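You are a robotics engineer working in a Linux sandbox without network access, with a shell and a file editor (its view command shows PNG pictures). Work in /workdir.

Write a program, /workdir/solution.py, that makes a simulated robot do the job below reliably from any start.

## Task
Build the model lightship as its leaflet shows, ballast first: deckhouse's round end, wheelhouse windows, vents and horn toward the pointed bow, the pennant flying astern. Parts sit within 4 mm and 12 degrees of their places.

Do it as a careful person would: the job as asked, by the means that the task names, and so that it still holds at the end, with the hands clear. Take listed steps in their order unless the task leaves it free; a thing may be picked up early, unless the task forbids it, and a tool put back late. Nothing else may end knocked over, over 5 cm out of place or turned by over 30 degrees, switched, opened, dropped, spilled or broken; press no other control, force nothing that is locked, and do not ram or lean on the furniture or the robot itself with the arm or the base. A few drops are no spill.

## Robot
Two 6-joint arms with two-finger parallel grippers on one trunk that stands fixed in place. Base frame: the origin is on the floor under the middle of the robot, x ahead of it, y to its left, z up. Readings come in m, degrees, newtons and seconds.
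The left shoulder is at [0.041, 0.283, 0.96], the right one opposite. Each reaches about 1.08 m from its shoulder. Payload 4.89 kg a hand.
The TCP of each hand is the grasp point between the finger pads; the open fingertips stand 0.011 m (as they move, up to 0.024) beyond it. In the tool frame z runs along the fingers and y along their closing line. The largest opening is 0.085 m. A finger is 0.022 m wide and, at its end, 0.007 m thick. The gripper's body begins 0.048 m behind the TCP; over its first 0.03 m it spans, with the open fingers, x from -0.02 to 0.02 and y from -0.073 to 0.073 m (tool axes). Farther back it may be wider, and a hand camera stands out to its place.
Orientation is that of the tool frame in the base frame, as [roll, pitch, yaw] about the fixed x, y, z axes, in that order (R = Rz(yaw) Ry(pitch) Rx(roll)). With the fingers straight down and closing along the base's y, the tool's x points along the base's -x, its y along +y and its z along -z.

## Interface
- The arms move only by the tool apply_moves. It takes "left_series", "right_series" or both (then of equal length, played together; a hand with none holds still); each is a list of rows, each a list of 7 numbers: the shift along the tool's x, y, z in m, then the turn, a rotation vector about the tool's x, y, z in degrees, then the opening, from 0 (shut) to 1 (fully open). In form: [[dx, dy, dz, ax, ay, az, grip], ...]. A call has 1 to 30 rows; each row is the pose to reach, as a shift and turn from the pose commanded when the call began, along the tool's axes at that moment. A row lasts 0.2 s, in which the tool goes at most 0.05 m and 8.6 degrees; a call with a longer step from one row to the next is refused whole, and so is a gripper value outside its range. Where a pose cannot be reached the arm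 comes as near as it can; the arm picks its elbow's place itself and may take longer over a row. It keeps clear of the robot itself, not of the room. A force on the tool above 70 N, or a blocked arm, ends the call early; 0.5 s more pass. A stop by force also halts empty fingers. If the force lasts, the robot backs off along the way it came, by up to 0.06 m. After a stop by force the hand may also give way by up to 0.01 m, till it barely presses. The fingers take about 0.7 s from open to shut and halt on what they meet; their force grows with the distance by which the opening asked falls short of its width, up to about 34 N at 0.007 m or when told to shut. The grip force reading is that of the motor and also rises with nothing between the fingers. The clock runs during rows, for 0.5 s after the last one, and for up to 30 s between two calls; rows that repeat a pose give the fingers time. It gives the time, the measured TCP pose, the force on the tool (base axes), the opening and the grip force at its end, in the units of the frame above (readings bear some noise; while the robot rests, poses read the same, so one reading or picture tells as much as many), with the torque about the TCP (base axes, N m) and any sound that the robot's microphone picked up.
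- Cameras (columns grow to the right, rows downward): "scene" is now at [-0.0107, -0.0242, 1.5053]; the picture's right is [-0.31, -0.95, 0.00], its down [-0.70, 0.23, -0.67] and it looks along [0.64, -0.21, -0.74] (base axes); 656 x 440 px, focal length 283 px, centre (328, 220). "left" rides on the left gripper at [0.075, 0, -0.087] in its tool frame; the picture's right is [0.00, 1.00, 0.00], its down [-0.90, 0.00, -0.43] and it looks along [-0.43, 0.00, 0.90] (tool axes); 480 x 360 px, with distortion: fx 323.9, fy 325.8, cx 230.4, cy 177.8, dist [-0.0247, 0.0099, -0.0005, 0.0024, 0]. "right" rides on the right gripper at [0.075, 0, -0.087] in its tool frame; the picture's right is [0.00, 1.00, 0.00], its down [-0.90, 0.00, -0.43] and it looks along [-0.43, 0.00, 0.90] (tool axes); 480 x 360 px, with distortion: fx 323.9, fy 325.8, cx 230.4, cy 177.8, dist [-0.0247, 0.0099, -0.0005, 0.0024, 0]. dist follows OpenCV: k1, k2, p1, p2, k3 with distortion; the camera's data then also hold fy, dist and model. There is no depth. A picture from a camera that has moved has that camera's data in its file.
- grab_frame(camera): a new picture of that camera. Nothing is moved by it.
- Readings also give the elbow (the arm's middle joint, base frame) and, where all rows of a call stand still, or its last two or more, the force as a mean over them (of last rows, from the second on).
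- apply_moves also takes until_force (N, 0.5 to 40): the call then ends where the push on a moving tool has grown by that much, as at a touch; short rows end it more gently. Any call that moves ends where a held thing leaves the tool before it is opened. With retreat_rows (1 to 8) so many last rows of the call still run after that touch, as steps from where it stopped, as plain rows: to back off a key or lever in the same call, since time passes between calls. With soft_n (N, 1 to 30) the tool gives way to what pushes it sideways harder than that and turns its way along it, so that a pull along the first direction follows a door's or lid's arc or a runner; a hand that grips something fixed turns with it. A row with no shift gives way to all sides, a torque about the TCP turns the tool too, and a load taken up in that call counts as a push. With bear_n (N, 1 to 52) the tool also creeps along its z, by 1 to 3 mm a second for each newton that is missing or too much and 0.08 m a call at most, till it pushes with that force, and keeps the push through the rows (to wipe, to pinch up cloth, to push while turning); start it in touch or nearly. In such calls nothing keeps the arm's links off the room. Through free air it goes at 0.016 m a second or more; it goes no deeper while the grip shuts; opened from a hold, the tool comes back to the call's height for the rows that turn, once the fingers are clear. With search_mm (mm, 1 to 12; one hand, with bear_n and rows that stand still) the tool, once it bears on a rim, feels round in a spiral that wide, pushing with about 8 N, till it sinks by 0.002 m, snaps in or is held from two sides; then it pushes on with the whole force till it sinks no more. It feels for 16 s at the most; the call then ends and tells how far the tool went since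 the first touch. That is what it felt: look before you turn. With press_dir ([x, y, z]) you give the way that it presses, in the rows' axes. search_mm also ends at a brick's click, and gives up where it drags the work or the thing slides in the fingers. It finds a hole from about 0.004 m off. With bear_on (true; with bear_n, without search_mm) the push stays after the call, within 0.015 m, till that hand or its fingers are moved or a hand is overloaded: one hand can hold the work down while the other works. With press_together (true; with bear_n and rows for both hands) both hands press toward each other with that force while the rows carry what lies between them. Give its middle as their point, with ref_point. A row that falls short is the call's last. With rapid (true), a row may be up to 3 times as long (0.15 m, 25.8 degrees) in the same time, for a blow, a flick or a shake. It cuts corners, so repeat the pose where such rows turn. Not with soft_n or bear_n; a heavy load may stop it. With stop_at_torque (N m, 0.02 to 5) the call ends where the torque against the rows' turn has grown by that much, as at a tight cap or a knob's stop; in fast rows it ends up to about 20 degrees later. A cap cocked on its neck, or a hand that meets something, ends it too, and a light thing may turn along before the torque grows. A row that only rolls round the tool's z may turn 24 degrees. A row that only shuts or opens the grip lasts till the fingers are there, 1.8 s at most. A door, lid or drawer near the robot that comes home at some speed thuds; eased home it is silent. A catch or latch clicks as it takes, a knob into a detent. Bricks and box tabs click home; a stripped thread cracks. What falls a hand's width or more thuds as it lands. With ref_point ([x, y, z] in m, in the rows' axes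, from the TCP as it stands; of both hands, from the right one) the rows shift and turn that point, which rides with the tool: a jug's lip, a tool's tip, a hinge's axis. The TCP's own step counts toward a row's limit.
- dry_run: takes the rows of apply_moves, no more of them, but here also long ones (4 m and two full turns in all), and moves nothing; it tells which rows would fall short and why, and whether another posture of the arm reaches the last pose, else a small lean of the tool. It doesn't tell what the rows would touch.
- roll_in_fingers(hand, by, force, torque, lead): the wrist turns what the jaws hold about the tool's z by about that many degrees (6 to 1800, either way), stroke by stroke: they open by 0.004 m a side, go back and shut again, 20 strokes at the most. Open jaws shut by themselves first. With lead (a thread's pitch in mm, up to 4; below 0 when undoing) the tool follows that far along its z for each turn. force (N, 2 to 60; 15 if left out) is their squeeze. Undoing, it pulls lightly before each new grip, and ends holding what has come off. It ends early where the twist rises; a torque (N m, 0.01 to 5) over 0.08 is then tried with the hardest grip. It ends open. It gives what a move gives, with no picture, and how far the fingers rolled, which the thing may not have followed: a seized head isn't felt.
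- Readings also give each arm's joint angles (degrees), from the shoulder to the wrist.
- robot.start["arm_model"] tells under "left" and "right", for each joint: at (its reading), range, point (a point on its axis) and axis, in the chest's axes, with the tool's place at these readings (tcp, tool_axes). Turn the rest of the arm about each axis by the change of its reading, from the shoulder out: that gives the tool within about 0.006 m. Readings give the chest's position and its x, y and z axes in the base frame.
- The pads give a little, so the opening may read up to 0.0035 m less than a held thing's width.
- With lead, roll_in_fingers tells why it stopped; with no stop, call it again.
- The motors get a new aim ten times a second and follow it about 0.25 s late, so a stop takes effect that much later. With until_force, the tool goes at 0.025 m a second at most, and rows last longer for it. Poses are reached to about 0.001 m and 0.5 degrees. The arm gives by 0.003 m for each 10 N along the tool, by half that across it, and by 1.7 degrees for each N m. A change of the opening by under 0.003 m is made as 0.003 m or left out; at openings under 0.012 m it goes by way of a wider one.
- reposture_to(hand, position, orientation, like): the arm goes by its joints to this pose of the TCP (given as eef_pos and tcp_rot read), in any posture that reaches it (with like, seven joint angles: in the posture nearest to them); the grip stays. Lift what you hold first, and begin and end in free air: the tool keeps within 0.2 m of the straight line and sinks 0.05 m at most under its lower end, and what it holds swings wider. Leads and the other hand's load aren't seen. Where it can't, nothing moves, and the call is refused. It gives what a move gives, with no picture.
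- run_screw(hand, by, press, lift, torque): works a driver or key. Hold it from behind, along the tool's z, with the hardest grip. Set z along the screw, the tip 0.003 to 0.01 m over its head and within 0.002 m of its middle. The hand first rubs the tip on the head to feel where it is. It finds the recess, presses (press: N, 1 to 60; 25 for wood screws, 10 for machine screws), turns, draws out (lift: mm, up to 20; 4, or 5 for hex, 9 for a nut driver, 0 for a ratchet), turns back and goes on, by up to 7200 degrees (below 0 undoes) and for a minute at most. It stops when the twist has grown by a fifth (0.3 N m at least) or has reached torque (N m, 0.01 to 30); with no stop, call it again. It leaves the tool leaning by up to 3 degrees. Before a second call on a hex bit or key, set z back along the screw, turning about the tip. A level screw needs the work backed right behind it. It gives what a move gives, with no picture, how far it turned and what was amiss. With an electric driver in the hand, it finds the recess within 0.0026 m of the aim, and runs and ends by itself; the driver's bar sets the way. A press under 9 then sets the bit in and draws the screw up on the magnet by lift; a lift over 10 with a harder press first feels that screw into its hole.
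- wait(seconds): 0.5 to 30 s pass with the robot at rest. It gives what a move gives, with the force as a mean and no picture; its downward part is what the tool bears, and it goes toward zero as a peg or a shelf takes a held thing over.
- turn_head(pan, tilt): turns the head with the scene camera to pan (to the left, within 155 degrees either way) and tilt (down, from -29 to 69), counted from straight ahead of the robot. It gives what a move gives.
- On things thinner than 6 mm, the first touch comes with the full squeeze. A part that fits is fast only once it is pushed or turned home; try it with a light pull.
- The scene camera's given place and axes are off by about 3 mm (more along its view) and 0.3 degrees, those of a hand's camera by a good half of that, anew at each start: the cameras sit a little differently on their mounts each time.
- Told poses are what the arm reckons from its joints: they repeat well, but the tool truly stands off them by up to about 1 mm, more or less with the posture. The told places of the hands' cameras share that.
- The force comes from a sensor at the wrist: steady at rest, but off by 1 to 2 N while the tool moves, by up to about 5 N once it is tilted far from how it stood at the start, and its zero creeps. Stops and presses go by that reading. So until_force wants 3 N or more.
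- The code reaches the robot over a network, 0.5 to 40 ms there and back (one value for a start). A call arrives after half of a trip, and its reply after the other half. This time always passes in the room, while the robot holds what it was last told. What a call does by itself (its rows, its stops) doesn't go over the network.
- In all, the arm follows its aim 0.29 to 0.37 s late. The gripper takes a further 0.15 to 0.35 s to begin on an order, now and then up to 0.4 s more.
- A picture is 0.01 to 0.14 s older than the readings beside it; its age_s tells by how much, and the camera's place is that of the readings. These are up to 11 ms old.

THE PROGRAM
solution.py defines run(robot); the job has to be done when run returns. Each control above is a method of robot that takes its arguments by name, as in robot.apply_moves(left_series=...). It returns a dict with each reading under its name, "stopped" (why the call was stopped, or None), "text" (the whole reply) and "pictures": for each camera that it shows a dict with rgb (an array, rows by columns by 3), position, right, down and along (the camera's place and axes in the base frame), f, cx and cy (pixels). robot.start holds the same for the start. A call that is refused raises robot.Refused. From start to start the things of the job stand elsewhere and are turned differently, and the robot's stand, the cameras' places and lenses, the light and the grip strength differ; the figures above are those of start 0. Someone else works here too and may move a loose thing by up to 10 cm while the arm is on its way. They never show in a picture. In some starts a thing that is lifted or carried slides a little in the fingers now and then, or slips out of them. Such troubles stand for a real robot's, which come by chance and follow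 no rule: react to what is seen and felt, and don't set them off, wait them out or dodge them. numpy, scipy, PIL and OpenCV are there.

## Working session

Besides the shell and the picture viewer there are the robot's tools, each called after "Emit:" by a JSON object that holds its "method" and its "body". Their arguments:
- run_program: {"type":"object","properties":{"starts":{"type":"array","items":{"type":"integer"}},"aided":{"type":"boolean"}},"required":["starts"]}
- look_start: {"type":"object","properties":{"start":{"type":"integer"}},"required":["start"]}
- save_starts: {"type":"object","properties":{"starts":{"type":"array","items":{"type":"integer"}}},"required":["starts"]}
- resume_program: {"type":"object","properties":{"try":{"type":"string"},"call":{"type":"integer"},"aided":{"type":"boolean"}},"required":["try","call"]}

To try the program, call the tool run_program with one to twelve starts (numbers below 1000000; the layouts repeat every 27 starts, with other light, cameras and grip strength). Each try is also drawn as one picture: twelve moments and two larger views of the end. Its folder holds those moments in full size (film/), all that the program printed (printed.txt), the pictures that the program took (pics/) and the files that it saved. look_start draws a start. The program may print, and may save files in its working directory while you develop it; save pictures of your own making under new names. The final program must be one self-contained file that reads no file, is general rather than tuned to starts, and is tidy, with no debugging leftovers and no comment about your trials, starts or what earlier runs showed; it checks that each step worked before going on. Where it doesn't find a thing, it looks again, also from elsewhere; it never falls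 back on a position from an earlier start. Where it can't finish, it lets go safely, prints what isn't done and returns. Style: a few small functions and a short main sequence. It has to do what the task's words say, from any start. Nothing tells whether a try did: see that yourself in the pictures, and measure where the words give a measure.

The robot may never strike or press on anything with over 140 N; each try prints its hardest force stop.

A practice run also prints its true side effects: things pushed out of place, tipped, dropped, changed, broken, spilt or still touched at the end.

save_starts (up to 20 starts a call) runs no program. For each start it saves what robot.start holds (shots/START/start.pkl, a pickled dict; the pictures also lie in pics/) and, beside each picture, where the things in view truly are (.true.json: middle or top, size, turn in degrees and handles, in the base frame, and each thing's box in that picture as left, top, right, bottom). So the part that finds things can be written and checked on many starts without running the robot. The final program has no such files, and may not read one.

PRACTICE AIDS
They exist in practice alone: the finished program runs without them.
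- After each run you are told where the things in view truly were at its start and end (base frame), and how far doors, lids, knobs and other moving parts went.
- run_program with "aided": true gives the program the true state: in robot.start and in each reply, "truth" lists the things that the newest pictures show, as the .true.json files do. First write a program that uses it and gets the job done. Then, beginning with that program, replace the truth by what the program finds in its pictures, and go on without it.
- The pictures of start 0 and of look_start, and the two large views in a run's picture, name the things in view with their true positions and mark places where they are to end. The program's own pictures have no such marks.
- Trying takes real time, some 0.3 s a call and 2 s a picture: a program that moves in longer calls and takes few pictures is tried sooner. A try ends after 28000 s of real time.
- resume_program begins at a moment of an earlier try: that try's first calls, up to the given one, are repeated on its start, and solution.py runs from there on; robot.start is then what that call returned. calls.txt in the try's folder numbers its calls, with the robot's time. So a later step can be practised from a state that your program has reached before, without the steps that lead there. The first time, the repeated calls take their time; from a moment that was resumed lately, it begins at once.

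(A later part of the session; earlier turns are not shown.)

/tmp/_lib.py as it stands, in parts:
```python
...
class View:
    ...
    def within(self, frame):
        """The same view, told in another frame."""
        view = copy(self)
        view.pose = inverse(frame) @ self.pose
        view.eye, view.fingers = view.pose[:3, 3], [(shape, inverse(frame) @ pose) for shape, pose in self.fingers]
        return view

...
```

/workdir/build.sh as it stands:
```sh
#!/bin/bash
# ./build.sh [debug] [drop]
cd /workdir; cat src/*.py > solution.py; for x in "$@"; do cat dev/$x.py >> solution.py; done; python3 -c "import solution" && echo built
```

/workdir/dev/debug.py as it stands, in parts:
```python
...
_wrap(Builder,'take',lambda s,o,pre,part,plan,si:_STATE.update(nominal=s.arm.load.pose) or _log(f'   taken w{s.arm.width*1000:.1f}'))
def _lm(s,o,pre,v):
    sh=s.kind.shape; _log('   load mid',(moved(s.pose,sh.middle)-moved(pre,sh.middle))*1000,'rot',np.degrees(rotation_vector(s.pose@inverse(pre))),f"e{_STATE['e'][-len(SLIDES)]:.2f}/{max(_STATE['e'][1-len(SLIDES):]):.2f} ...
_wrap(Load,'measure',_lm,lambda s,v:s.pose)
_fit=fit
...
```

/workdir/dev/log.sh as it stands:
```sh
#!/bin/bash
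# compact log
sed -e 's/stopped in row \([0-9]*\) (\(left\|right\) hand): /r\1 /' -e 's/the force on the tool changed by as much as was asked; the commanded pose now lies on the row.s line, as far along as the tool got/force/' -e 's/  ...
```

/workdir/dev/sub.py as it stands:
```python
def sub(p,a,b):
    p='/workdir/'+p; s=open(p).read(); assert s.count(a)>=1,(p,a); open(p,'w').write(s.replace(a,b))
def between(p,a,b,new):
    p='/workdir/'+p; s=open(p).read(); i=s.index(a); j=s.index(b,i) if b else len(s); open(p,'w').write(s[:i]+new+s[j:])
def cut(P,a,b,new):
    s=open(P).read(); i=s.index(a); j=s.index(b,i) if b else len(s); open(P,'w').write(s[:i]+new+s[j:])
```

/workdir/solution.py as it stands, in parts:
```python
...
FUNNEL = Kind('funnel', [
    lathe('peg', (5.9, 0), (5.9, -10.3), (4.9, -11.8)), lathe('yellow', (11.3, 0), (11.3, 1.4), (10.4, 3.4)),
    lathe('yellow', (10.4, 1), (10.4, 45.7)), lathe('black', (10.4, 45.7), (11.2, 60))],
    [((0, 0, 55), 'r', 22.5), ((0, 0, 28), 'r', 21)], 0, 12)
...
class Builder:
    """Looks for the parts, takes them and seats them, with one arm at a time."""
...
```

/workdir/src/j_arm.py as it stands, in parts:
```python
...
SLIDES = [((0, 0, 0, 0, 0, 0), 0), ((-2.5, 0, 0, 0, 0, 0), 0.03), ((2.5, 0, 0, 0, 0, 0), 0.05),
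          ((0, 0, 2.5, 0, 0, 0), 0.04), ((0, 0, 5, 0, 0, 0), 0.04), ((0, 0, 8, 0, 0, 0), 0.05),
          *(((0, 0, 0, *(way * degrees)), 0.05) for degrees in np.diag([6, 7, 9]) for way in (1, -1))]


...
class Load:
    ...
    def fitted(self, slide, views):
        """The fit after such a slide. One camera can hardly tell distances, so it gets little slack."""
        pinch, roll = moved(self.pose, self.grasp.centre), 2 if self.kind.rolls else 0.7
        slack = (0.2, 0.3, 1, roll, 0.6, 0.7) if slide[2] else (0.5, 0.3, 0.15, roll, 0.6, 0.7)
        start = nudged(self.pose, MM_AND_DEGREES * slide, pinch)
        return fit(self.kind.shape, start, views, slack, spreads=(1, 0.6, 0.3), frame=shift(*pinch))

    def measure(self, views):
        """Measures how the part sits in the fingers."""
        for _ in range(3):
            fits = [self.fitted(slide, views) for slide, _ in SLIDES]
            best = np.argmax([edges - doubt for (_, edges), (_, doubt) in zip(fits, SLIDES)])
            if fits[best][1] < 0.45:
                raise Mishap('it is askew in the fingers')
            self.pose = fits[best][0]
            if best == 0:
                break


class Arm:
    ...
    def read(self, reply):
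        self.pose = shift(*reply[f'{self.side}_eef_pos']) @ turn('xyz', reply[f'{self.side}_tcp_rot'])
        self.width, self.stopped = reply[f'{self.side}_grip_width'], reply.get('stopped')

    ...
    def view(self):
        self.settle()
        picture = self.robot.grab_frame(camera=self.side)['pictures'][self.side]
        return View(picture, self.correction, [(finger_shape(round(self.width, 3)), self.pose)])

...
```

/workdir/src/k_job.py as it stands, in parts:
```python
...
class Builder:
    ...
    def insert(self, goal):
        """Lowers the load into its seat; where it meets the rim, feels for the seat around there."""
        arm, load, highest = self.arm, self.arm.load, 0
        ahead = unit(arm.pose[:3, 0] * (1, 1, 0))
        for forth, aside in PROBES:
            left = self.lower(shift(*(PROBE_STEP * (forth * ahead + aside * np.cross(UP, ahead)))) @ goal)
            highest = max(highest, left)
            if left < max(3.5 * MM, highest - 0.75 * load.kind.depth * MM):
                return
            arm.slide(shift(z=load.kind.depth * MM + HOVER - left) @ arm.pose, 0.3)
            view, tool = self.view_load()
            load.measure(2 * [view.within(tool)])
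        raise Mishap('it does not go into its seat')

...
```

```bash
cd /workdir; for d in runs/0{14,15,16,17,18,19,20,21,22,23,24,25,30,33}*; do [ -f $d/log.txt ] && dev/log.sh $(basename $d) 100 | awk -v d=$(basename $d) '/PLAN/{if(n>0&&plan!~/STOP/&&l>0)print d,n,plan; plan=$0;n=0;l=0} /MISS/{n++} /load mid/{l++}'; done | cut -c1-110; grep -l "offset\|_OFF" runs/0*/solution.py | tr '\n' ' '
```

```text
014_start117 1 [257 441 723 v60] PLAN fog horn R cost 5.3 (grasp 4.4 w18) lean 5,5 tilt 89 from [306. -203.3 4
014_start130 5 [46 89 150 v13] PLAN ballast R cost 2.4 (grasp 0.6 w26) lean 13,0 tilt 13 from [-263.9 -211.9 1
014_start130 1 [208 375 623 v48] PLAN funnel L cost 5.7 (grasp 1.2 w22) lean 47,45 tilt 92 from [232.1 -189.5 
014_start130 1 [269 478 830 v61] PLAN fog horn L cost 5.5 (grasp 4.4 w18) lean 5,5 tilt 89 from [137.9 -203.1 
014_start139 5 [150 283 437 v35] PLAN cowl vent L cost 1.8 (grasp 0.8 w18) lean 14,15 tilt 1 from [-300.7 -120
014_start140 2 [98 177 267 v25] PLAN cowl vent R cost 0.2 (grasp 0.0 w15) lean 0,0 tilt 0 from [-5.7 -194.4 24
015_start162 13 [491 1133 1989 v88] PLAN lifeboat L cost 5.3 (grasp 1.2 w21) lean 39,30 tilt 17 from [-8.6 -17
015_start162 1 [600 1300 2402 v106] PLAN lifeboat R cost 3.5 (grasp 1.2 w21) lean 20,30 tilt 50 from [-12.4 -1
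015_start162 1 [737 1606 3239 v131] PLAN funnel L cost 8.4 (grasp 2.6 w22) lean 30,60 tilt 90 from [-17.6 -172
015_start162 4 [1047 2278 4580 v184] PLAN pennant L cost 2.7 (grasp 1.2 w12) lean 0,0 tilt 0 from [-11.1 -175.
015_start162 2 [1167 2540 5124 v205] PLAN windlass R cost 1.5 (grasp 0.8 w17) lean 1,0 tilt 1 from [-9.2 -174.
015_start162 5 [1279 2762 5545 v224] PLAN skylight L cost 2.3 (grasp 1.4 w30) lean 0,0 tilt 0 from [-237. -119
015_start163 1 [593 1261 2088 v124] PLAN fog horn R cost 16.4 (grasp 7.2 w28) lean 47,45 tilt 92 from [-9.8 -1
015_start164 1 [273 540 922 v53] PLAN cowl vent R cost 12.1 (grasp 4.0 w15) lean 32,60 tilt 89 from [170. -176
015_start165 13 [190 382 653 v39] PLAN cowl vent R cost 13.9 (grasp 7.0 w15) lean 46,45 tilt 89 from [-8.7 -17
015_start165 1 [494 1150 2013 v84] PLAN cowl vent L cost 13.6 (grasp 5.6 w15) lean 19,75 tilt 89 from [-11.7 -
015_start165 1 [1051 2294 4160 v178] PLAN pennant L cost 2.6 (grasp 1.2 w12) lean 0,0 tilt 0 from [-10.4 -175.
020_start197 1 [303 542 1161 v70] PLAN windlass R cost 1.4 (grasp 0.8 w17) lean 1,0 tilt 1 from [244.4 -165. 1
020_start199 8 [329 594 1209 v77] PLAN fog horn R cost 10.0 (grasp 3.6 w28) lean 29,60 tilt 88 from [-35.1 -16
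020_start200 1 [288 500 1048 v67] PLAN windlass R cost 1.4 (grasp 0.8 w17) lean 0,0 tilt 0 from [257.6 -181. 1
020_start200 6 [319 550 1175 v74] PLAN skylight L cost 2.0 (grasp 1.4 w30) lean 0,0 tilt 0 from [-234.3 -212.7
020_start201 1 [442 780 1687 v100] PLAN mast L cost 0.2 (grasp 0.0 w16) lean 0,0 tilt 0 from [-370. -120. 68.4
021_start202 2 [152 254 396 v37] PLAN lifeboat L cost 5.5 (grasp 2.8 w49) lean 1,0 tilt 1 from [-76.8 -147.1 1
021_start202 1 [417 746 1237 v88] PLAN pennant L cost 2.8 (grasp 0.6 w12) lean 0,0 tilt 0 from [-225.5 -165.3 
021_start202 3 [497 876 1433 v106] PLAN skylight L cost 2.0 (grasp 1.4 w30) lean 0,0 tilt 0 from [-276.4 113.4
021_start202 1 [565 983 1678 v121] PLAN mast L cost 0.1 (grasp 0.0 w16) lean 0,0 tilt 0 from [-370.3 -119.8 68
021_start203 1 [46 77 104 v13] PLAN ballast L cost 3.8 (grasp 2.0 w26) lean 15,15 tilt 0 from [-353.3 153.1 15
021_start203 1 [107 183 297 v26] PLAN cowl vent R cost 0.6 (grasp 0.0 w15) lean 1,0 tilt 1 from [253. -173.2 2
021_start203 1 [139 233 386 v33] PLAN cowl vent R cost 2.0 (grasp 0.8 w18) lean 15,15 tilt 1 from [-172. 80.1 
022_start208 7 [100 188 448 v25] PLAN cowl vent L cost 3.1 (grasp 0.8 w18) lean 29,30 tilt 1 from [77.2 -79.2 
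023_start193 1 [178 324 611 v42] PLAN lifeboat R cost 4.4 (grasp 1.2 w21) lean 30,30 tilt 1 from [-55.1 -172.9
023_start193 1 [312 546 1102 v73] PLAN windlass R cost 1.4 (grasp 0.8 w17) lean 0,0 tilt 0 from [84.9 -207.6 1
023_start211 1 [338 621 1319 v76] PLAN skylight L cost 2.1 (grasp 1.4 w30) lean 1,0 tilt 1 from [-306.3 87.8 1
024_start233 1 [376 657 1304 v85] PLAN windlass R cost 8.1 (grasp 2.6 w24) lean 53,45 tilt 98 from [314.4 -54.
024_start233 2 [434 759 1529 v97] PLAN skylight R cost 3.0 (grasp 1.4 w30) lean 0,0 tilt 0 from [-237. -168. 1
024_start236 1 [276 472 918 v64] PLAN pennant L cost 2.8 (grasp 1.2 w12) lean 0,0 tilt 0 from [-370.4 -186.8 3
024_start236 1 [336 570 1136 v77] PLAN skylight R cost 2.9 (grasp 2.0 w30) lean 1,0 tilt 1 from [-286. -161.9 
024_start243 1 [100 183 378 v25] PLAN cowl vent R cost 0.8 (grasp 0.0 w15) lean 0,0 tilt 0 from [253. -181.3 2
024_start243 1 [409 784 1794 v88] PLAN pennant L cost 4.2 (grasp 2.6 w12) lean 15,15 tilt 1 from [-229.8 -165.
025_start253 1 [203 373 824 v49] PLAN lifeboat L cost 5.9 (grasp 2.6 w21) lean 5,45 tilt 50 from [-86.8 -163.3
025_start265 1 [184 351 850 v43] PLAN funnel L cost 5.1 (grasp 0.6 w22) lean 47,45 tilt 92 from [232. -189.5 1
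025_start265 1 [220 418 1034 v50] PLAN wheelhouse R cost 0.6 (grasp 0.0 w40) lean 15,15 tilt 0 from [434.4 -12
030_start256 8 [325 610 1472 v71] PLAN fog horn L cost 8.3 (grasp 4.0 w12) lean 14,30 tilt 44 from [-10.2 -175
033_start309 1 [184 350 749 v42] PLAN lifeboat R cost 7.3 (grasp 3.4 w49) lean 24,45 tilt 67 from [-144.3 -35.
033_start310 12 [133 239 480 v32] PLAN cowl vent R cost 9.8 (grasp 4.0 w15) lean 46,45 tilt 89 from [23.3 -90.
033_start310 8 [339 609 1368 v71] PLAN cowl vent L cost 9.1 (grasp 4.0 w15) lean 46,45 tilt 90 from [0.1 -105.
runs/011_start3/solution.py runs/012_start3/solution.py runs/012_start7/solution.py runs/013_start108/solution.py runs/013_start109/solution.py runs/013_start110/solution.py runs/013_start111/solution.py runs/013_start112/solution.py runs/013_start113/solution.py runs/014_start117/solution.py runs/014_start125/solution.py runs/014_start130/solution.py runs/014_start134/solution.py runs/014_start139/solution.py runs/014_start140/solution.py runs/015_start162/solution.py runs/015_start163/solution.py runs/015_start164/solution.py runs/015_start165/solution.py runs/019_start130/solution.py runs/019_start162/solution.py runs/020_start195/solution.py runs/020_start196/solution.py runs/020_start197/solution.py runs/020_start199/solution.py runs/020_start200/solution.py runs/020_start201/solution.py runs/021_start202/solution.py runs/021_start203/solution.py runs/022_start204/solution.py runs/022_start205/solution.py runs/022_start207/solution.py runs/022_start208/solution.py runs/022_start209/solution.py runs/022_start210/solution.py runs/023_start193/solution.py runs/023_start211/solution.py runs/023_start212/solution.py runs/023_start213/solution.py runs/023_start214/solution.py runs/023_start215/solution.py runs/024_start225/solution.py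 runs/024_start233/solution.py runs/024_start236/solution.py runs/024_start240/solution.py runs/024_start241/solution.py runs/024_start243/solution.py runs/025_start247/solution.py runs/025_start248/solution.py runs/025_start252/solution.py runs/025_start253/solution.py runs/025_start265/solution.py runs/025_start267/solution.py runs/026_start253/solution.py runs/027_start253/solution.py runs/028_start253/solution.py runs/029_start253/solution.py runs/030_start255/solution.py runs/030_start256/solution.py runs/030_start258/solution.py runs/030_start262/solution.py runs/030_start279/solution.py runs/030_start280/solution.py runs/031_start301/solution.py runs/031_start302/solution.py runs/031_start303/solution.py runs/031_start304/solution.py runs/031_start305/solution.py runs/031_start306/solution.py runs/032_start305/solution.py runs/033_start307/solution.py runs/033_start308/solution.py runs/033_start309/solution.py runs/033_start310/solution.py runs/033_start311/solution.py runs/033_start312/solution.py 
```

```bash
cd /workdir; cat dev/drop.py; cat > /tmp/t.py <<'E'
exec(open('/workdir/dev/sub.py').read())
sub('src/j_arm.py',"""          *(((0, 0, 0, *(way * degrees)), 0.05) for degrees in np.diag([6, 7, 9]) for way in (1, -1))]
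""","""          ((0, 0, 0, 6, 0, 0), 0.05), ((0, 0, 0, 0, 7, 0), 0.02), ((0, 0, 0, 0, 0, 9), 0.05),
          ((0, 0, 0, -6, 0, 0), 0.05), ((0, 0, 0, 0, -7, 0), 0.02), ((0, 0, 0, 0, 0, -9), 0.05)]
""")
sub('src/j_arm.py','''    def measure(self, views):
        """Measures how the part sits in the fingers."""
        for _ in range(3):
            fits = [self.fitted(slide, views) for slide, _ in SLIDES]
            best = np.argmax([edges - doubt for (_, edges), (_, doubt) in zip(fits, SLIDES)])
''','''    def measure(self, views, missed=False):
        """Measures how the part sits in the fingers. Once it has missed its seat, a slide is believed sooner."""
        doubts = np.minimum([doubt for _, doubt in SLIDES], 0.015 if missed else 1)
        for _ in range(3):
            fits = [self.fitted(slide, views) for slide, _ in SLIDES]
            best = np.argmax([edges for _, edges in fits] - doubts)
''')
sub('src/k_job.py',"load.measure(2 * [view.within(tool)])","load.measure(2 * [view.within(tool)], missed=True)")
sub('dev/debug.py',"def _lm(s,o,pre,v):","def _lm(s,o,pre,v,**k):")
sub('dev/debug.py',"_lm,lambda s,v:s.pose)","_lm,lambda s,v,**k:s.pose)")
E
python3 /tmp/t.py; ./build.sh
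```

```text
# ======== practice: open the fingers once after each first lift
_MAX=60
_DROPPED=set()
_take=Builder.take
def _take_and_drop(s,part,plan,sights):
    _take(s,part,plan,sights)
    if part not in _DROPPED and part.kind is not DECKHOUSE:
        _DROPPED.add(part); arm=s.arm; rng=np.random.default_rng(_STATE['calls'])
        for _ in range(30):
            to=nudged(arm.pose,np.append(rng.normal(0,.014,3)*(1,1,0),rng.normal(0,.2,3)),moved(arm.pose,.02*UP))
            y=moved(inverse(s.bench.board)@to@arm.load.pose,part.kind.shape.middle)[1]
            if y<-.185: to=shift(*(s.bench.board[:3,1]*(-.185-y)+.004*UP))@to
            if arm.reaches(to) and min(arm.gap(between(arm.pose,to,k),s.obstacles()) for k in(.3,.6,1))>.003:
                arm.slide(to); break
        arm.grip(arm.width+.012)
        raise Mishap('DROPPED on purpose')
Builder.take=_take_and_drop
_attempt=Builder.attempt
def _go_on(s,name,step,*a):
    if name=='review': raise Stuck('no review')
    try: return _attempt(s,name,step,*a)
    except Stuck as e:
        print('STUCK',e)
        if not a or any(p.host is a[0] for p in s.bench.parts): raise
Builder.attempt=_go_on
_ps=plan_step
def plan_step(b,p):
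    pl,f=_ps(b,p)
    if pl is None: raise Stuck('no plan')
    return pl,f
built
```

```bash
cd /workdir; ./build.sh debug drop; sed -i 's/part.kind is not DECKHOUSE:/part.kind not in (DECKHOUSE,BALLAST):/' solution.py; grep -n "not in (DECKHOUSE" solution.py; cat >> solution.py <<'E'
_seat=Builder.seat
def _seat2(s,part):
    if part.kind is FUNNEL: raise SystemError('enough')
    _seat(s,part)
Builder.seat=_seat2
E
```

```text
built
1897:    if part not in _DROPPED and part.kind not in (DECKHOUSE,BALLAST):
```

Emit:
{"method": "run_program", "body": {"starts": [310,313,314,315], "aided": true}}

```text
start 310: the program ran to its end; ended at 1226 s after 607 calls; force stops 0; side effects: none; picture: runs/034_start310/film.png
truly, at the start (base frame, m): ballast block middle [0.692, 0.377, 0.762], turned -178.0 degrees; deckhouse middle [0.847, -0.201, 0.761], turned -159.0 degrees; blue pennant middle [0.597, 0.309, 0.783], turned -3.0 degrees; skylight middle [0.875, 0.36, 0.762], turned -123.0 degrees; mast middle [0.642, 0.454, 0.814], turned -90.0 degrees; lifeboat middle [0.615, 0.161, 0.762], turned 66.0 degrees; cowl vent middle [0.668, 0.075, 0.77], turned 163.0 degrees; ship funnel middle [0.728, -0.27, 0.782], turned 18.0 degrees; cowl vent middle [0.55, 0.248, 0.764], turned -136.0 degrees; wheelhouse middle [0.775, -0.383, 0.757], turned -80.0 degrees; mast middle [0.643, -0.296, 0.815], turned -90.0 degrees; windlass middle [0.552, -0.257, 0.758], turned 155.0 degrees; masthead lantern middle [0.742, 0.322, 0.764], turned 81.0 degrees; masthead lantern middle [0.592, 0.36, 0.764], turned 113.0 degrees; lightship hull middle [0.762, 0.084, 0.791], turned -90.0 degrees
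truly, at the end (base frame, m): deckhouse middle [0.763, 0.084, 0.841], turned -90.0 degrees; blue pennant middle [0.597, 0.309, 0.783], turned -3.0 degrees; skylight middle [0.875, 0.36, 0.762], turned -123.0 degrees; mast middle [0.642, 0.453, 0.814], turned -90.0 degrees; lifeboat middle [0.763, 0.143, 0.86], turned -90.0 degrees; cowl vent middle [0.763, 0.055, 0.868], turned -91.0 degrees; ship funnel middle [0.728, -0.27, 0.782], turned 18.0 degrees; cowl vent middle [0.763, 0.106, 0.868], turned -91.0 degrees; wheelhouse middle [0.775, -0.383, 0.757], turned -80.0 degrees; mast middle [0.643, -0.296, 0.815], turned -90.0 degrees; fog horn middle [0.846, -0.019, 0.756], turned 110.0 degrees; windlass middle [0.552, -0.257, 0.758], turned 155.0 degrees; masthead lantern middle [0.742, 0.322, 0.764], turned 81.0 degrees; masthead lantern middle [0.592, 0.359, 0.764], turned 113.0 degrees; lightship hull middle [0.762, 0.084, 0.791], turned -90.0 degrees; lightship project board middle [0.822, 0.084, 0.753], turned -90.0 degrees
cowl vent: DROPPED on purpose
cowl vent: the left arm stopped short: None
cowl vent: the left arm stopped short: None
cowl vent: DROPPED on purpose
cowl vent: it does not go into its seat
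lifeboat: DROPPED on purpose
enough

start 313: the program ran to its end; ended at 854 s after 431 calls; force stops 0; side effects: none; picture: runs/034_start313/film.png
truly, at the start (base frame, m): ballast block middle [0.589, 0.445, 0.761], turned 142.0 degrees; deckhouse middle [0.93, -0.309, 0.761], turned 2.0 degrees; blue pennant middle [0.596, 0.294, 0.777], turned -132.0 degrees; skylight middle [0.905, 0.299, 0.762], turned -53.0 degrees; mast middle [0.665, 0.399, 0.814], turned -85.0 degrees; lifeboat middle [0.665, 0.028, 0.762], turned 36.0 degrees; cowl vent middle [0.651, 0.167, 0.77], turned 19.0 degrees; ship funnel middle [0.642, -0.351, 0.776], turned -117.0 degrees; cowl vent middle [0.791, -0.292, 0.771], turned -17.0 degrees; wheelhouse middle [0.658, -0.296, 0.77], turned -171.0 degrees; mast middle [0.73, -0.348, 0.815], turned -85.0 degrees; fog horn middle [0.954, -0.242, 0.756], turned -54.0 degrees; windlass middle [0.605, 0.05, 0.758], turned -28.0 degrees; masthead lantern middle [0.913, 0.383, 0.764], turned -118.0 degrees; masthead lantern middle [0.704, 0.367, 0.764], turned 167.0 degrees; blue child t-shirt middle [0.751, 0.587, 0.762], its own corners (two of the hem, then the upper outer ends) [[0.703, 0.559, 0.743], [0.755, 0.593, 0.742], [0.789, 0.528, 0.741], [0.698, 0.697, 0.741]], the middle of its top edge [0.794, 0.626, 0.742], 22% lying open
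truly, at the end (base frame, m): deckhouse middle [0.816, 0.04, 0.841], turned -85.0 degrees; blue pennant middle [0.596, 0.294, 0.777], turned -132.0 degrees; skylight middle [0.905, 0.299, 0.762], turned -53.0 degrees; mast middle [0.666, 0.399, 0.814], turned -85.0 degrees; lifeboat middle [0.811, 0.1, 0.86], turned -85.0 degrees; cowl vent middle [0.814, 0.063, 0.868], turned -86.0 degrees; cowl vent middle [0.818, 0.012, 0.868], turned -86.0 degrees; windlass middle [0.605, 0.05, 0.758], turned -28.0 degrees; masthead lantern middle [0.913, 0.383, 0.764], turned -118.0 degrees; masthead lantern middle [0.704, 0.367, 0.764], turned 167.0 degrees; lightship hull middle [0.817, 0.04, 0.791], turned -85.0 degrees; lightship project board middle [0.876, 0.046, 0.753], turned -85.0 degrees; lightship leaflet middle [1.031, 0.059, 0.879], turned -85.0 degrees
cowl vent: DROPPED on purpose
cowl vent: it has moved
cowl vent: DROPPED on purpose
lifeboat: DROPPED on purpose
lifeboat: the left arm stopped short: stopped in row 6 (left hand): the held thing left the tool; the commanded pose is now the measured one
enough

start 314: the program ran to its end; ended at 612 s after 306 calls; force stops 0; side effects: none; picture: runs/034_start314/film.png
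truly, at the start (base frame, m): ballast block middle [0.697, 0.254, 0.762], turned -167.0 degrees; deckhouse middle [0.798, -0.396, 0.761], turned -114.0 degrees; blue pennant middle [0.792, 0.24, 0.783], turned -163.0 degrees; skylight middle [0.576, 0.177, 0.762], turned -78.0 degrees; mast middle [0.631, 0.307, 0.814], turned -93.0 degrees; lifeboat middle [0.824, 0.077, 0.762], turned -119.0 degrees; cowl vent middle [0.81, 0.003, 0.77], turned 88.0 degrees; ship funnel middle [0.667, -0.343, 0.782], turned -150.0 degrees; cowl vent middle [0.513, -0.141, 0.764], turned -7.0 degrees; wheelhouse middle [0.553, -0.523, 0.759], turned -2.0 degrees; mast middle [0.589, -0.442, 0.815], turned -93.0 degrees; fog horn middle [0.558, -0.349, 0.753], turned 126.0 degrees; windlass middle [0.71, -0.422, 0.765], turned 129.0 degrees; masthead lantern middle [0.885, 0.218, 0.764], turned 9.0 degrees; masthead lantern middle [0.728, 0.171, 0.764], turned -91.0 degrees; lightship hull middle [0.73, -0.069, 0.791], turned -93.0 degrees
truly, at the end (base frame, m): deckhouse middle [0.73, -0.069, 0.841], turned -94.0 degrees; blue pennant middle [0.792, 0.24, 0.783], turned -163.0 degrees; lifeboat middle [0.734, -0.01, 0.86], turned 86.0 degrees; ship funnel middle [0.667, -0.343, 0.782], turned -150.0 degrees; cowl vent middle [0.728, -0.098, 0.868], turned -95.0 degrees; wheelhouse middle [0.553, -0.523, 0.759], turned -2.0 degrees; mast middle [0.589, -0.442, 0.815], turned -93.0 degrees; fog horn middle [0.558, -0.349, 0.753], turned 126.0 degrees; windlass middle [0.71, -0.422, 0.765], turned 129.0 degrees; masthead lantern middle [0.886, 0.218, 0.764], turned 9.0 degrees; masthead lantern middle [0.728, 0.171, 0.764], turned -91.0 degrees; lightship hull middle [0.73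, -0.069, 0.791], turned -93.0 degrees; lightship project board middle [0.79, -0.072, 0.753], turned -93.0 degrees; lightship leaflet middle [0.945, -0.081, 0.879], turned -93.0 degrees
cowl vent: DROPPED on purpose
cowl vent: DROPPED on purpose
STUCK no plan
lifeboat: DROPPED on purpose
enough

start 315: the program ran to its end; ended at 916 s after 437 calls; force stops 0; side effects: none; picture: runs/034_start315/film.png
truly, at the start (base frame, m): ballast block middle [0.536, 0.028, 0.759], turned -99.0 degrees; deckhouse middle [0.84, -0.467, 0.761], turned -154.0 degrees; blue pennant middle [0.617, 0.175, 0.783], turned -148.0 degrees; skylight middle [0.791, 0.152, 0.762], turned 17.0 degrees; mast middle [0.638, 0.25, 0.814], turned -92.0 degrees; lifeboat middle [0.603, -0.141, 0.762], turned 75.0 degrees; cowl vent middle [0.594, 0.048, 0.77], turned 81.0 degrees; ship funnel middle [0.535, -0.241, 0.776], turned 45.0 degrees; cowl vent middle [0.577, 0.109, 0.77], turned -138.0 degrees; wheelhouse middle [0.681, -0.504, 0.77], turned -119.0 degrees; mast middle [0.618, -0.5, 0.815], turned -92.0 degrees; fog horn middle [0.566, -0.295, 0.756], turned 111.0 degrees; windlass middle [0.719, -0.426, 0.765], turned 98.0 degrees; masthead lantern middle [0.678, 0.204, 0.764], turned -80.0 degrees; masthead lantern middle [0.891, 0.156, 0.764], turned -66.0 degrees; blue child t-shirt middle [0.744, 0.427, 0.762], its own corners (two of the hem, then the upper outer ends) [[0.694, 0.405, 0.743], [0.749, 0.433, 0.742], [0.775, 0.364, 0.741], [0.704, 0.543, 0.741]], the middle of its top edge [0.791, 0.461, 0.742], 22% lying open
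truly, at the end (base frame, m): deckhouse middle [0.749, -0.123, 0.841], turned -92.0 degrees; blue pennant middle [0.617, 0.175, 0.783], turned -148.0 degrees; skylight middle [0.791, 0.152, 0.762], turned 17.0 degrees; mast middle [0.638, 0.25, 0.814], turned -91.0 degrees; lifeboat middle [0.751, -0.063, 0.86], turned 89.0 degrees; cowl vent middle [0.748, -0.151, 0.868], turned -92.0 degrees; ship funnel middle [0.535, -0.241, 0.776], turned 45.0 degrees; cowl vent middle [0.749, -0.101, 0.868], turned -92.0 degrees; wheelhouse middle [0.681, -0.504, 0.77], turned -119.0 degrees; mast middle [0.618, -0.5, 0.815], turned -92.0 degrees; fog horn middle [0.566, -0.295, 0.756], turned 111.0 degrees; windlass middle [0.719, -0.426, 0.765], turned 98.0 degrees; masthead lantern middle [0.678, 0.204, 0.764], turned -80.0 degrees; masthead lantern middle [0.891, 0.156, 0.764], turned -66.0 degrees; lightship hull middle [0.748, -0.123, 0.791], turned -92.0 degrees; lightship project board middle [0.808, -0.125, 0.753], turned -92.0 degrees
cowl vent: DROPPED on purpose
cowl vent: the left arm stopped short: stopped in row 9 (left hand): the force on the tool changed by as much as was asked; the commanded pose now lies on the row's line, as far along as the tool got
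cowl vent: DROPPED on purpose
lifeboat: DROPPED on purpose
lifeboat: it is still not in its place
enough
```

```bash
cd /workdir; cat > dev/brief.sh <<'E'
#!/bin/bash
# plans, prints and the count of misses
for n in "$@"; do d=$(ls -d /workdir/runs/*start$n | tail -1); echo "== $n"
/workdir/dev/log.sh $(basename $d) 400 | awk '/MISS/{m++;next} /PLAN|PRINT|SHORT|NOT SEATED/{if(m>1)print "     misses",m; m=0; if($0!~/ballast|deckhouse/){sub(/ [0-9]+ [0-9]+ v/," v"); gsub(/\.[0-9]* /," "); print substr($0,1,($0~/SHORT/)?330:130)}}'; done
E
chmod +x dev/brief.sh; dev/brief.sh 310 313 314 315
```

```text
== 310
[98 v25] PLAN cowl vent R cost 1 (grasp 0 w18) lean 0,0 tilt 0 from [9 -94 24.4] 2s
[107 v26] PRINT cowl vent: DROPPED on purpose
[123 v28] PLAN cowl vent L cost 4 (grasp 4 w13) lean 2,2 tilt 90 from [-19 -80 7.7] STOP at [67 -172 11.7] tilt 90 220s
[147 v31] PLAN cowl vent L cost 9 (grasp 4 w15) lean 46,45 tilt 89 from [80 -176 7.6] STOP at [-300 -120 20.] tilt 0 4s
     misses 3
[196 v41] PLAN cowl vent L cost 4 (grasp 3 w14 ROUGH) lean 0,0 tilt 89 from [-304 -176 7.4] STOP at [-6 -115 11.1] tilt 89 385s
[215 v44] PLAN cowl vent L cost 5 (grasp 3 w13) lean 17,15 tilt 88 from [0 -105 7.3] STOP at [211 -36 11.] tilt 89 31s
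[224 v45] SHORT 25 asked [-178 -150 -2.1]mm [13 12 101.9]d off [-3 -32 -39.8]mm [-0 0 0.2]d left_force: [-0.7, -0.5, -1.0] | left_joint angles: [31.6, 78.5, 0.0, 1.1, 64.9, 92.3, -103.5] | left hand out of reach, approached as far as the arm can: row 4 (row 4: joint 3 at its end (1 is at the shoulder); short by 0 m and 0 degrees
[224 v45] PRINT cowl vent: the left arm stopped short: None
[241 v47] PLAN cowl vent L cost 7 (grasp 5 w13) lean 17,15 tilt 88 from [0 -105 7.3] STOP at [211 -36 10.9] tilt 89 19s
[251 v48] SHORT 25 asked [-173 -156 -2 ]mm [13 13 103.8]d off [-2 -26 -30.9]mm [-0 -0 -0 ]d left_force: [-0.8, -0.5, -0.8] | left_joint angles: [31.5, 78.6, 0.0, 2.4, 66.6, 92.0, -103.3] | left hand out of reach, approached as far as the arm can: row 4 (row 4: joint 3 at its end (1 is at the shoulder); short by 0 m and 0 degrees
[251 v48] PRINT cowl vent: the left arm stopped short: None
[269 v52] PLAN cowl vent L cost 4 (grasp 3 w13) lean 1,1 tilt 91 from [4 -164 7.6] STOP at [67 -174 11.5] tilt 91 223s
[289 v55] PLAN cowl vent L cost 10 (grasp 5 w13) lean 46,45 tilt 91 from [79 -175 8.2] STOP at [-0 -104 11.7] tilt 0 5s
[315 v60] PLAN cowl vent L cost 1 (grasp 1 w18) lean 0,0 tilt 0 from [-0 -105 24.7] 0s
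[340 v66] PLAN cowl vent L cost 0 (grasp 0 w15) lean 0,0 tilt 0 from [-164 -212 19.8] 0s
[349 v67] PRINT cowl vent: DROPPED on purpose
[365 v69] PLAN cowl vent R cost 9 (grasp 4 w15) lean 51,45 tilt 95 from [-165 -216 3.6] STOP at [200 -120 20.] tilt 0 4s
     misses 13
[453 v85] PRINT cowl vent: it does not go into its seat
[472 v87] PLAN cowl vent R cost 10 (grasp 4 w13) lean 50,45 tilt 95 from [-167 -217 3.1] STOP at [-0 -104 11.7] tilt 0 4s
[501 v92] PLAN cowl vent L cost 1 (grasp 0 w15) lean 15,15 tilt 0 from [-0 -105 24.9] 0s
[522 v96] NOT SEATED cowl vent [-0 0 2.6]mm [0 -0 -0.3]d e0.89/0.89
[534 v100] PLAN lifeboat L cost 6 (grasp 5 w49) lean 0,0 tilt 0 from [-77 -147 16 ] STOP at [-160 -120 20.] tilt 0 3s
[543 v101] PRINT lifeboat: DROPPED on purpose
[559 v103] PLAN lifeboat R cost 7 (grasp 3 w49) lean 31,45 tilt 76 from [-92 -189 8.1] STOP at [-10 -175 12.] tilt 0 5s
[588 v108] PLAN lifeboat L cost 4 (grasp 1 w21) lean 30,30 tilt 0 from [-9 -175 16.6] 1s
[607 v112] PRINT enough
== 313
[99 v25] PLAN cowl vent R cost 0 (grasp 0 w15) lean 1,0 tilt 1 from [328 -54 25.5] 2s
[108 v26] PRINT cowl vent: DROPPED on purpose
[124 v28] PLAN cowl vent R cost 3 (grasp 2 w15) lean 12,12 tilt 90 from [310 -20 7.8] STOP at [-72 -164 11.8] tilt 90 5s
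[146 v31] PLAN cowl vent R cost 9 (grasp 4 w15) lean 45,45 tilt 89 from [-79 -176 7.4] 0s
[151 v32] PRINT cowl vent: it has moved
[168 v36] PLAN cowl vent L cost 6 (grasp 5 w13) lean 15,15 tilt 90 from [-26 -109 7.6] STOP at [-72 -164 11.6] tilt 90 8s
[188 v39] PLAN cowl vent R cost 11 (grasp 5 w15) lean 32,60 tilt 89 from [-79 -176 7.5] 1s
     misses 3
[243 v50] PLAN cowl vent L cost 1 (grasp 0 w15) lean 0,0 tilt 0 from [-140 -154 24.9] 0s
[252 v51] PRINT cowl vent: DROPPED on purpose
[274 v55] PLAN cowl vent R cost 11 (grasp 5 w15) lean 42,60 tilt 101 from [-124 -208 5 ] 3s
[308 v63] PLAN lifeboat R cost 4 (grasp 1 w21) lean 29,30 tilt 1 from [-0 -152 16.7] 3s
[317 v64] PRINT lifeboat: DROPPED on purpose
[333 v66] PLAN lifeboat L cost 3 (grasp 3 w26 ROUGH) lean 3,3 tilt 161 from [-27 -178 15.1] STOP at [-150 -176 22.6] tilt 161 141s
[344 v67] PRINT lifeboat: the left arm stopped short: r6 the held thing left the tool; the commanded pose is now the measured one
[359 v71] PLAN lifeboat R cost 14 (grasp 8 w16) lean 66,14 tilt 156 from [-106 -165 14.5] STOP at [-150 -178 10.6] tilt 76 69s
[383 v74] PLAN lifeboat L cost 6 (grasp 3 w49) lean 32,45 tilt 77 from [-149 -176 8 ] STOP at [-10 -135 12.] tilt 0 4s
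[409 v79] PLAN lifeboat R cost 4 (grasp 1 w21) lean 31,30 tilt 1 from [-9 -134 16.5] 1s
[431 v83] PRINT enough
== 314
[99 v25] PLAN cowl vent R cost 0 (grasp 0 w15) lean 1,0 tilt 1 from [84 -213 19.5] 2s
[108 v26] PRINT cowl vent: DROPPED on purpose
[130 v30] PLAN cowl vent R cost 4 (grasp 4 w13) lean 3,3 tilt 90 from [86 -156 7.8] STOP at [2 -171 11.7] tilt 90 5s
[150 v33] PLAN cowl vent R cost 9 (grasp 4 w15) lean 61,30 tilt 90 from [-9 -174 7.8] 0s
[183 v40] PLAN cowl vent L cost 1 (grasp 0 w15) lean 0,0 tilt 0 from [-77 75 24.4] 0s
[195 v41] PRINT cowl vent: DROPPED on purpose
[212 v43] PRINT STUCK no plan
[218 v45] PLAN lifeboat L cost 6 (grasp 2 w49) lean 0,0 tilt 0 from [-151 84 15.8] STOP at [-10 -175 12.] tilt 0 4s
[227 v46] PRINT lifeboat: DROPPED on purpose
[246 v50] PLAN lifeboat L cost 5 (grasp 5 w32 ROUGH) lean 0,0 tilt 77 from [-154 92 8.4] STOP at [-166 -174 10.7] tilt 77 213s
[265 v53] PLAN lifeboat L cost 7 (grasp 5 w16) lean 2,2 tilt 77 from [-169 -173 7.8] STOP at [-13 -175 10.8] tilt 77 3s
[285 v56] PLAN lifeboat L cost 8 (grasp 3 w49) lean 17,60 tilt 77 from [-9 -177 8.5] 1s
[306 v60] PRINT enough
== 315
[96 v25] PLAN cowl vent R cost 0 (grasp 0 w15) lean 0,0 tilt 0 from [-166 -158 24.6] 2s
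[106 v26] PRINT cowl vent: DROPPED on purpose
[122 v28] PLAN cowl vent L cost 5 (grasp 4 w49) lean 13,13 tilt 88 from [-144 -154 7.1] STOP at [-349 -166 11 ] tilt 88 3s
[129 v29] PRINT cowl vent: the left arm stopped short: r9 force
[145 v33] PLAN cowl vent L cost 10 (grasp 5 w13) lean 43,45 tilt 88 from [-95 -176 7.4] STOP at [-240 -45 11.7] tilt 0 5s
[170 v38] PLAN cowl vent R cost 1 (grasp 0 w15) lean 15,15 tilt 0 from [-239 -45 24.8] 0s
[199 v44] PLAN cowl vent R cost 0 (grasp 0 w15) lean 15,15 tilt 0 from [-227 -176 24.7] 0s
[210 v45] PRINT cowl vent: DROPPED on purpose
[228 v47] PLAN cowl vent R cost 10 (grasp 4 w15) lean 43,60 tilt 101 from [-197 -211 4.9] STOP at [80 -120 20.] tilt 0 4s
[256 v52] PLAN cowl vent R cost 1 (grasp 0 w15) lean 1,0 tilt 1 from [79 -119 32.9] 0s
[282 v58] PLAN lifeboat R cost 4 (grasp 1 w21) lean 30,30 tilt 0 from [22 -144 16.3] 3s
[292 v59] PRINT lifeboat: DROPPED on purpose
[308 v61] PLAN lifeboat R cost 4 (grasp 3 w26 ROUGH) lean 7,7 tilt 157 from [-17 -172 14.6] STOP at [-9 -176 22.1] tilt 157 206s
[328 v64] PLAN lifeboat R cost 4 (grasp 3 w26 ROUGH) lean 8,8 tilt 156 from [-10 -174 14.5] STOP at [-10 -176 22 ] tilt 156 152s
[347 v67] PLAN lifeboat R cost 5 (grasp 3 w16) lean 23,23 tilt 157 from [-9 -175 14.9] STOP at [-8 -174 22.4] tilt 157 118s
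[367 v70] PLAN lifeboat R cost 13 (grasp 7 w49) lean 55,29 tilt 160 from [-11 -175 15.3] STOP at [-7 -177 10.6] tilt 76 83s
[387 v73] PLAN lifeboat L cost 7 (grasp 3 w49) lean 33,45 tilt 78 from [-11 -175 7.8] STOP at [-10 -175 12.] tilt 0 5s
[407 v76] PRINT lifeboat: it is still not in its place
[418 v78] PLAN lifeboat R cost 4 (grasp 1 w21) lean 31,30 tilt 1 from [-9 -174 16.2] 2s
[437 v82] PRINT enough
```

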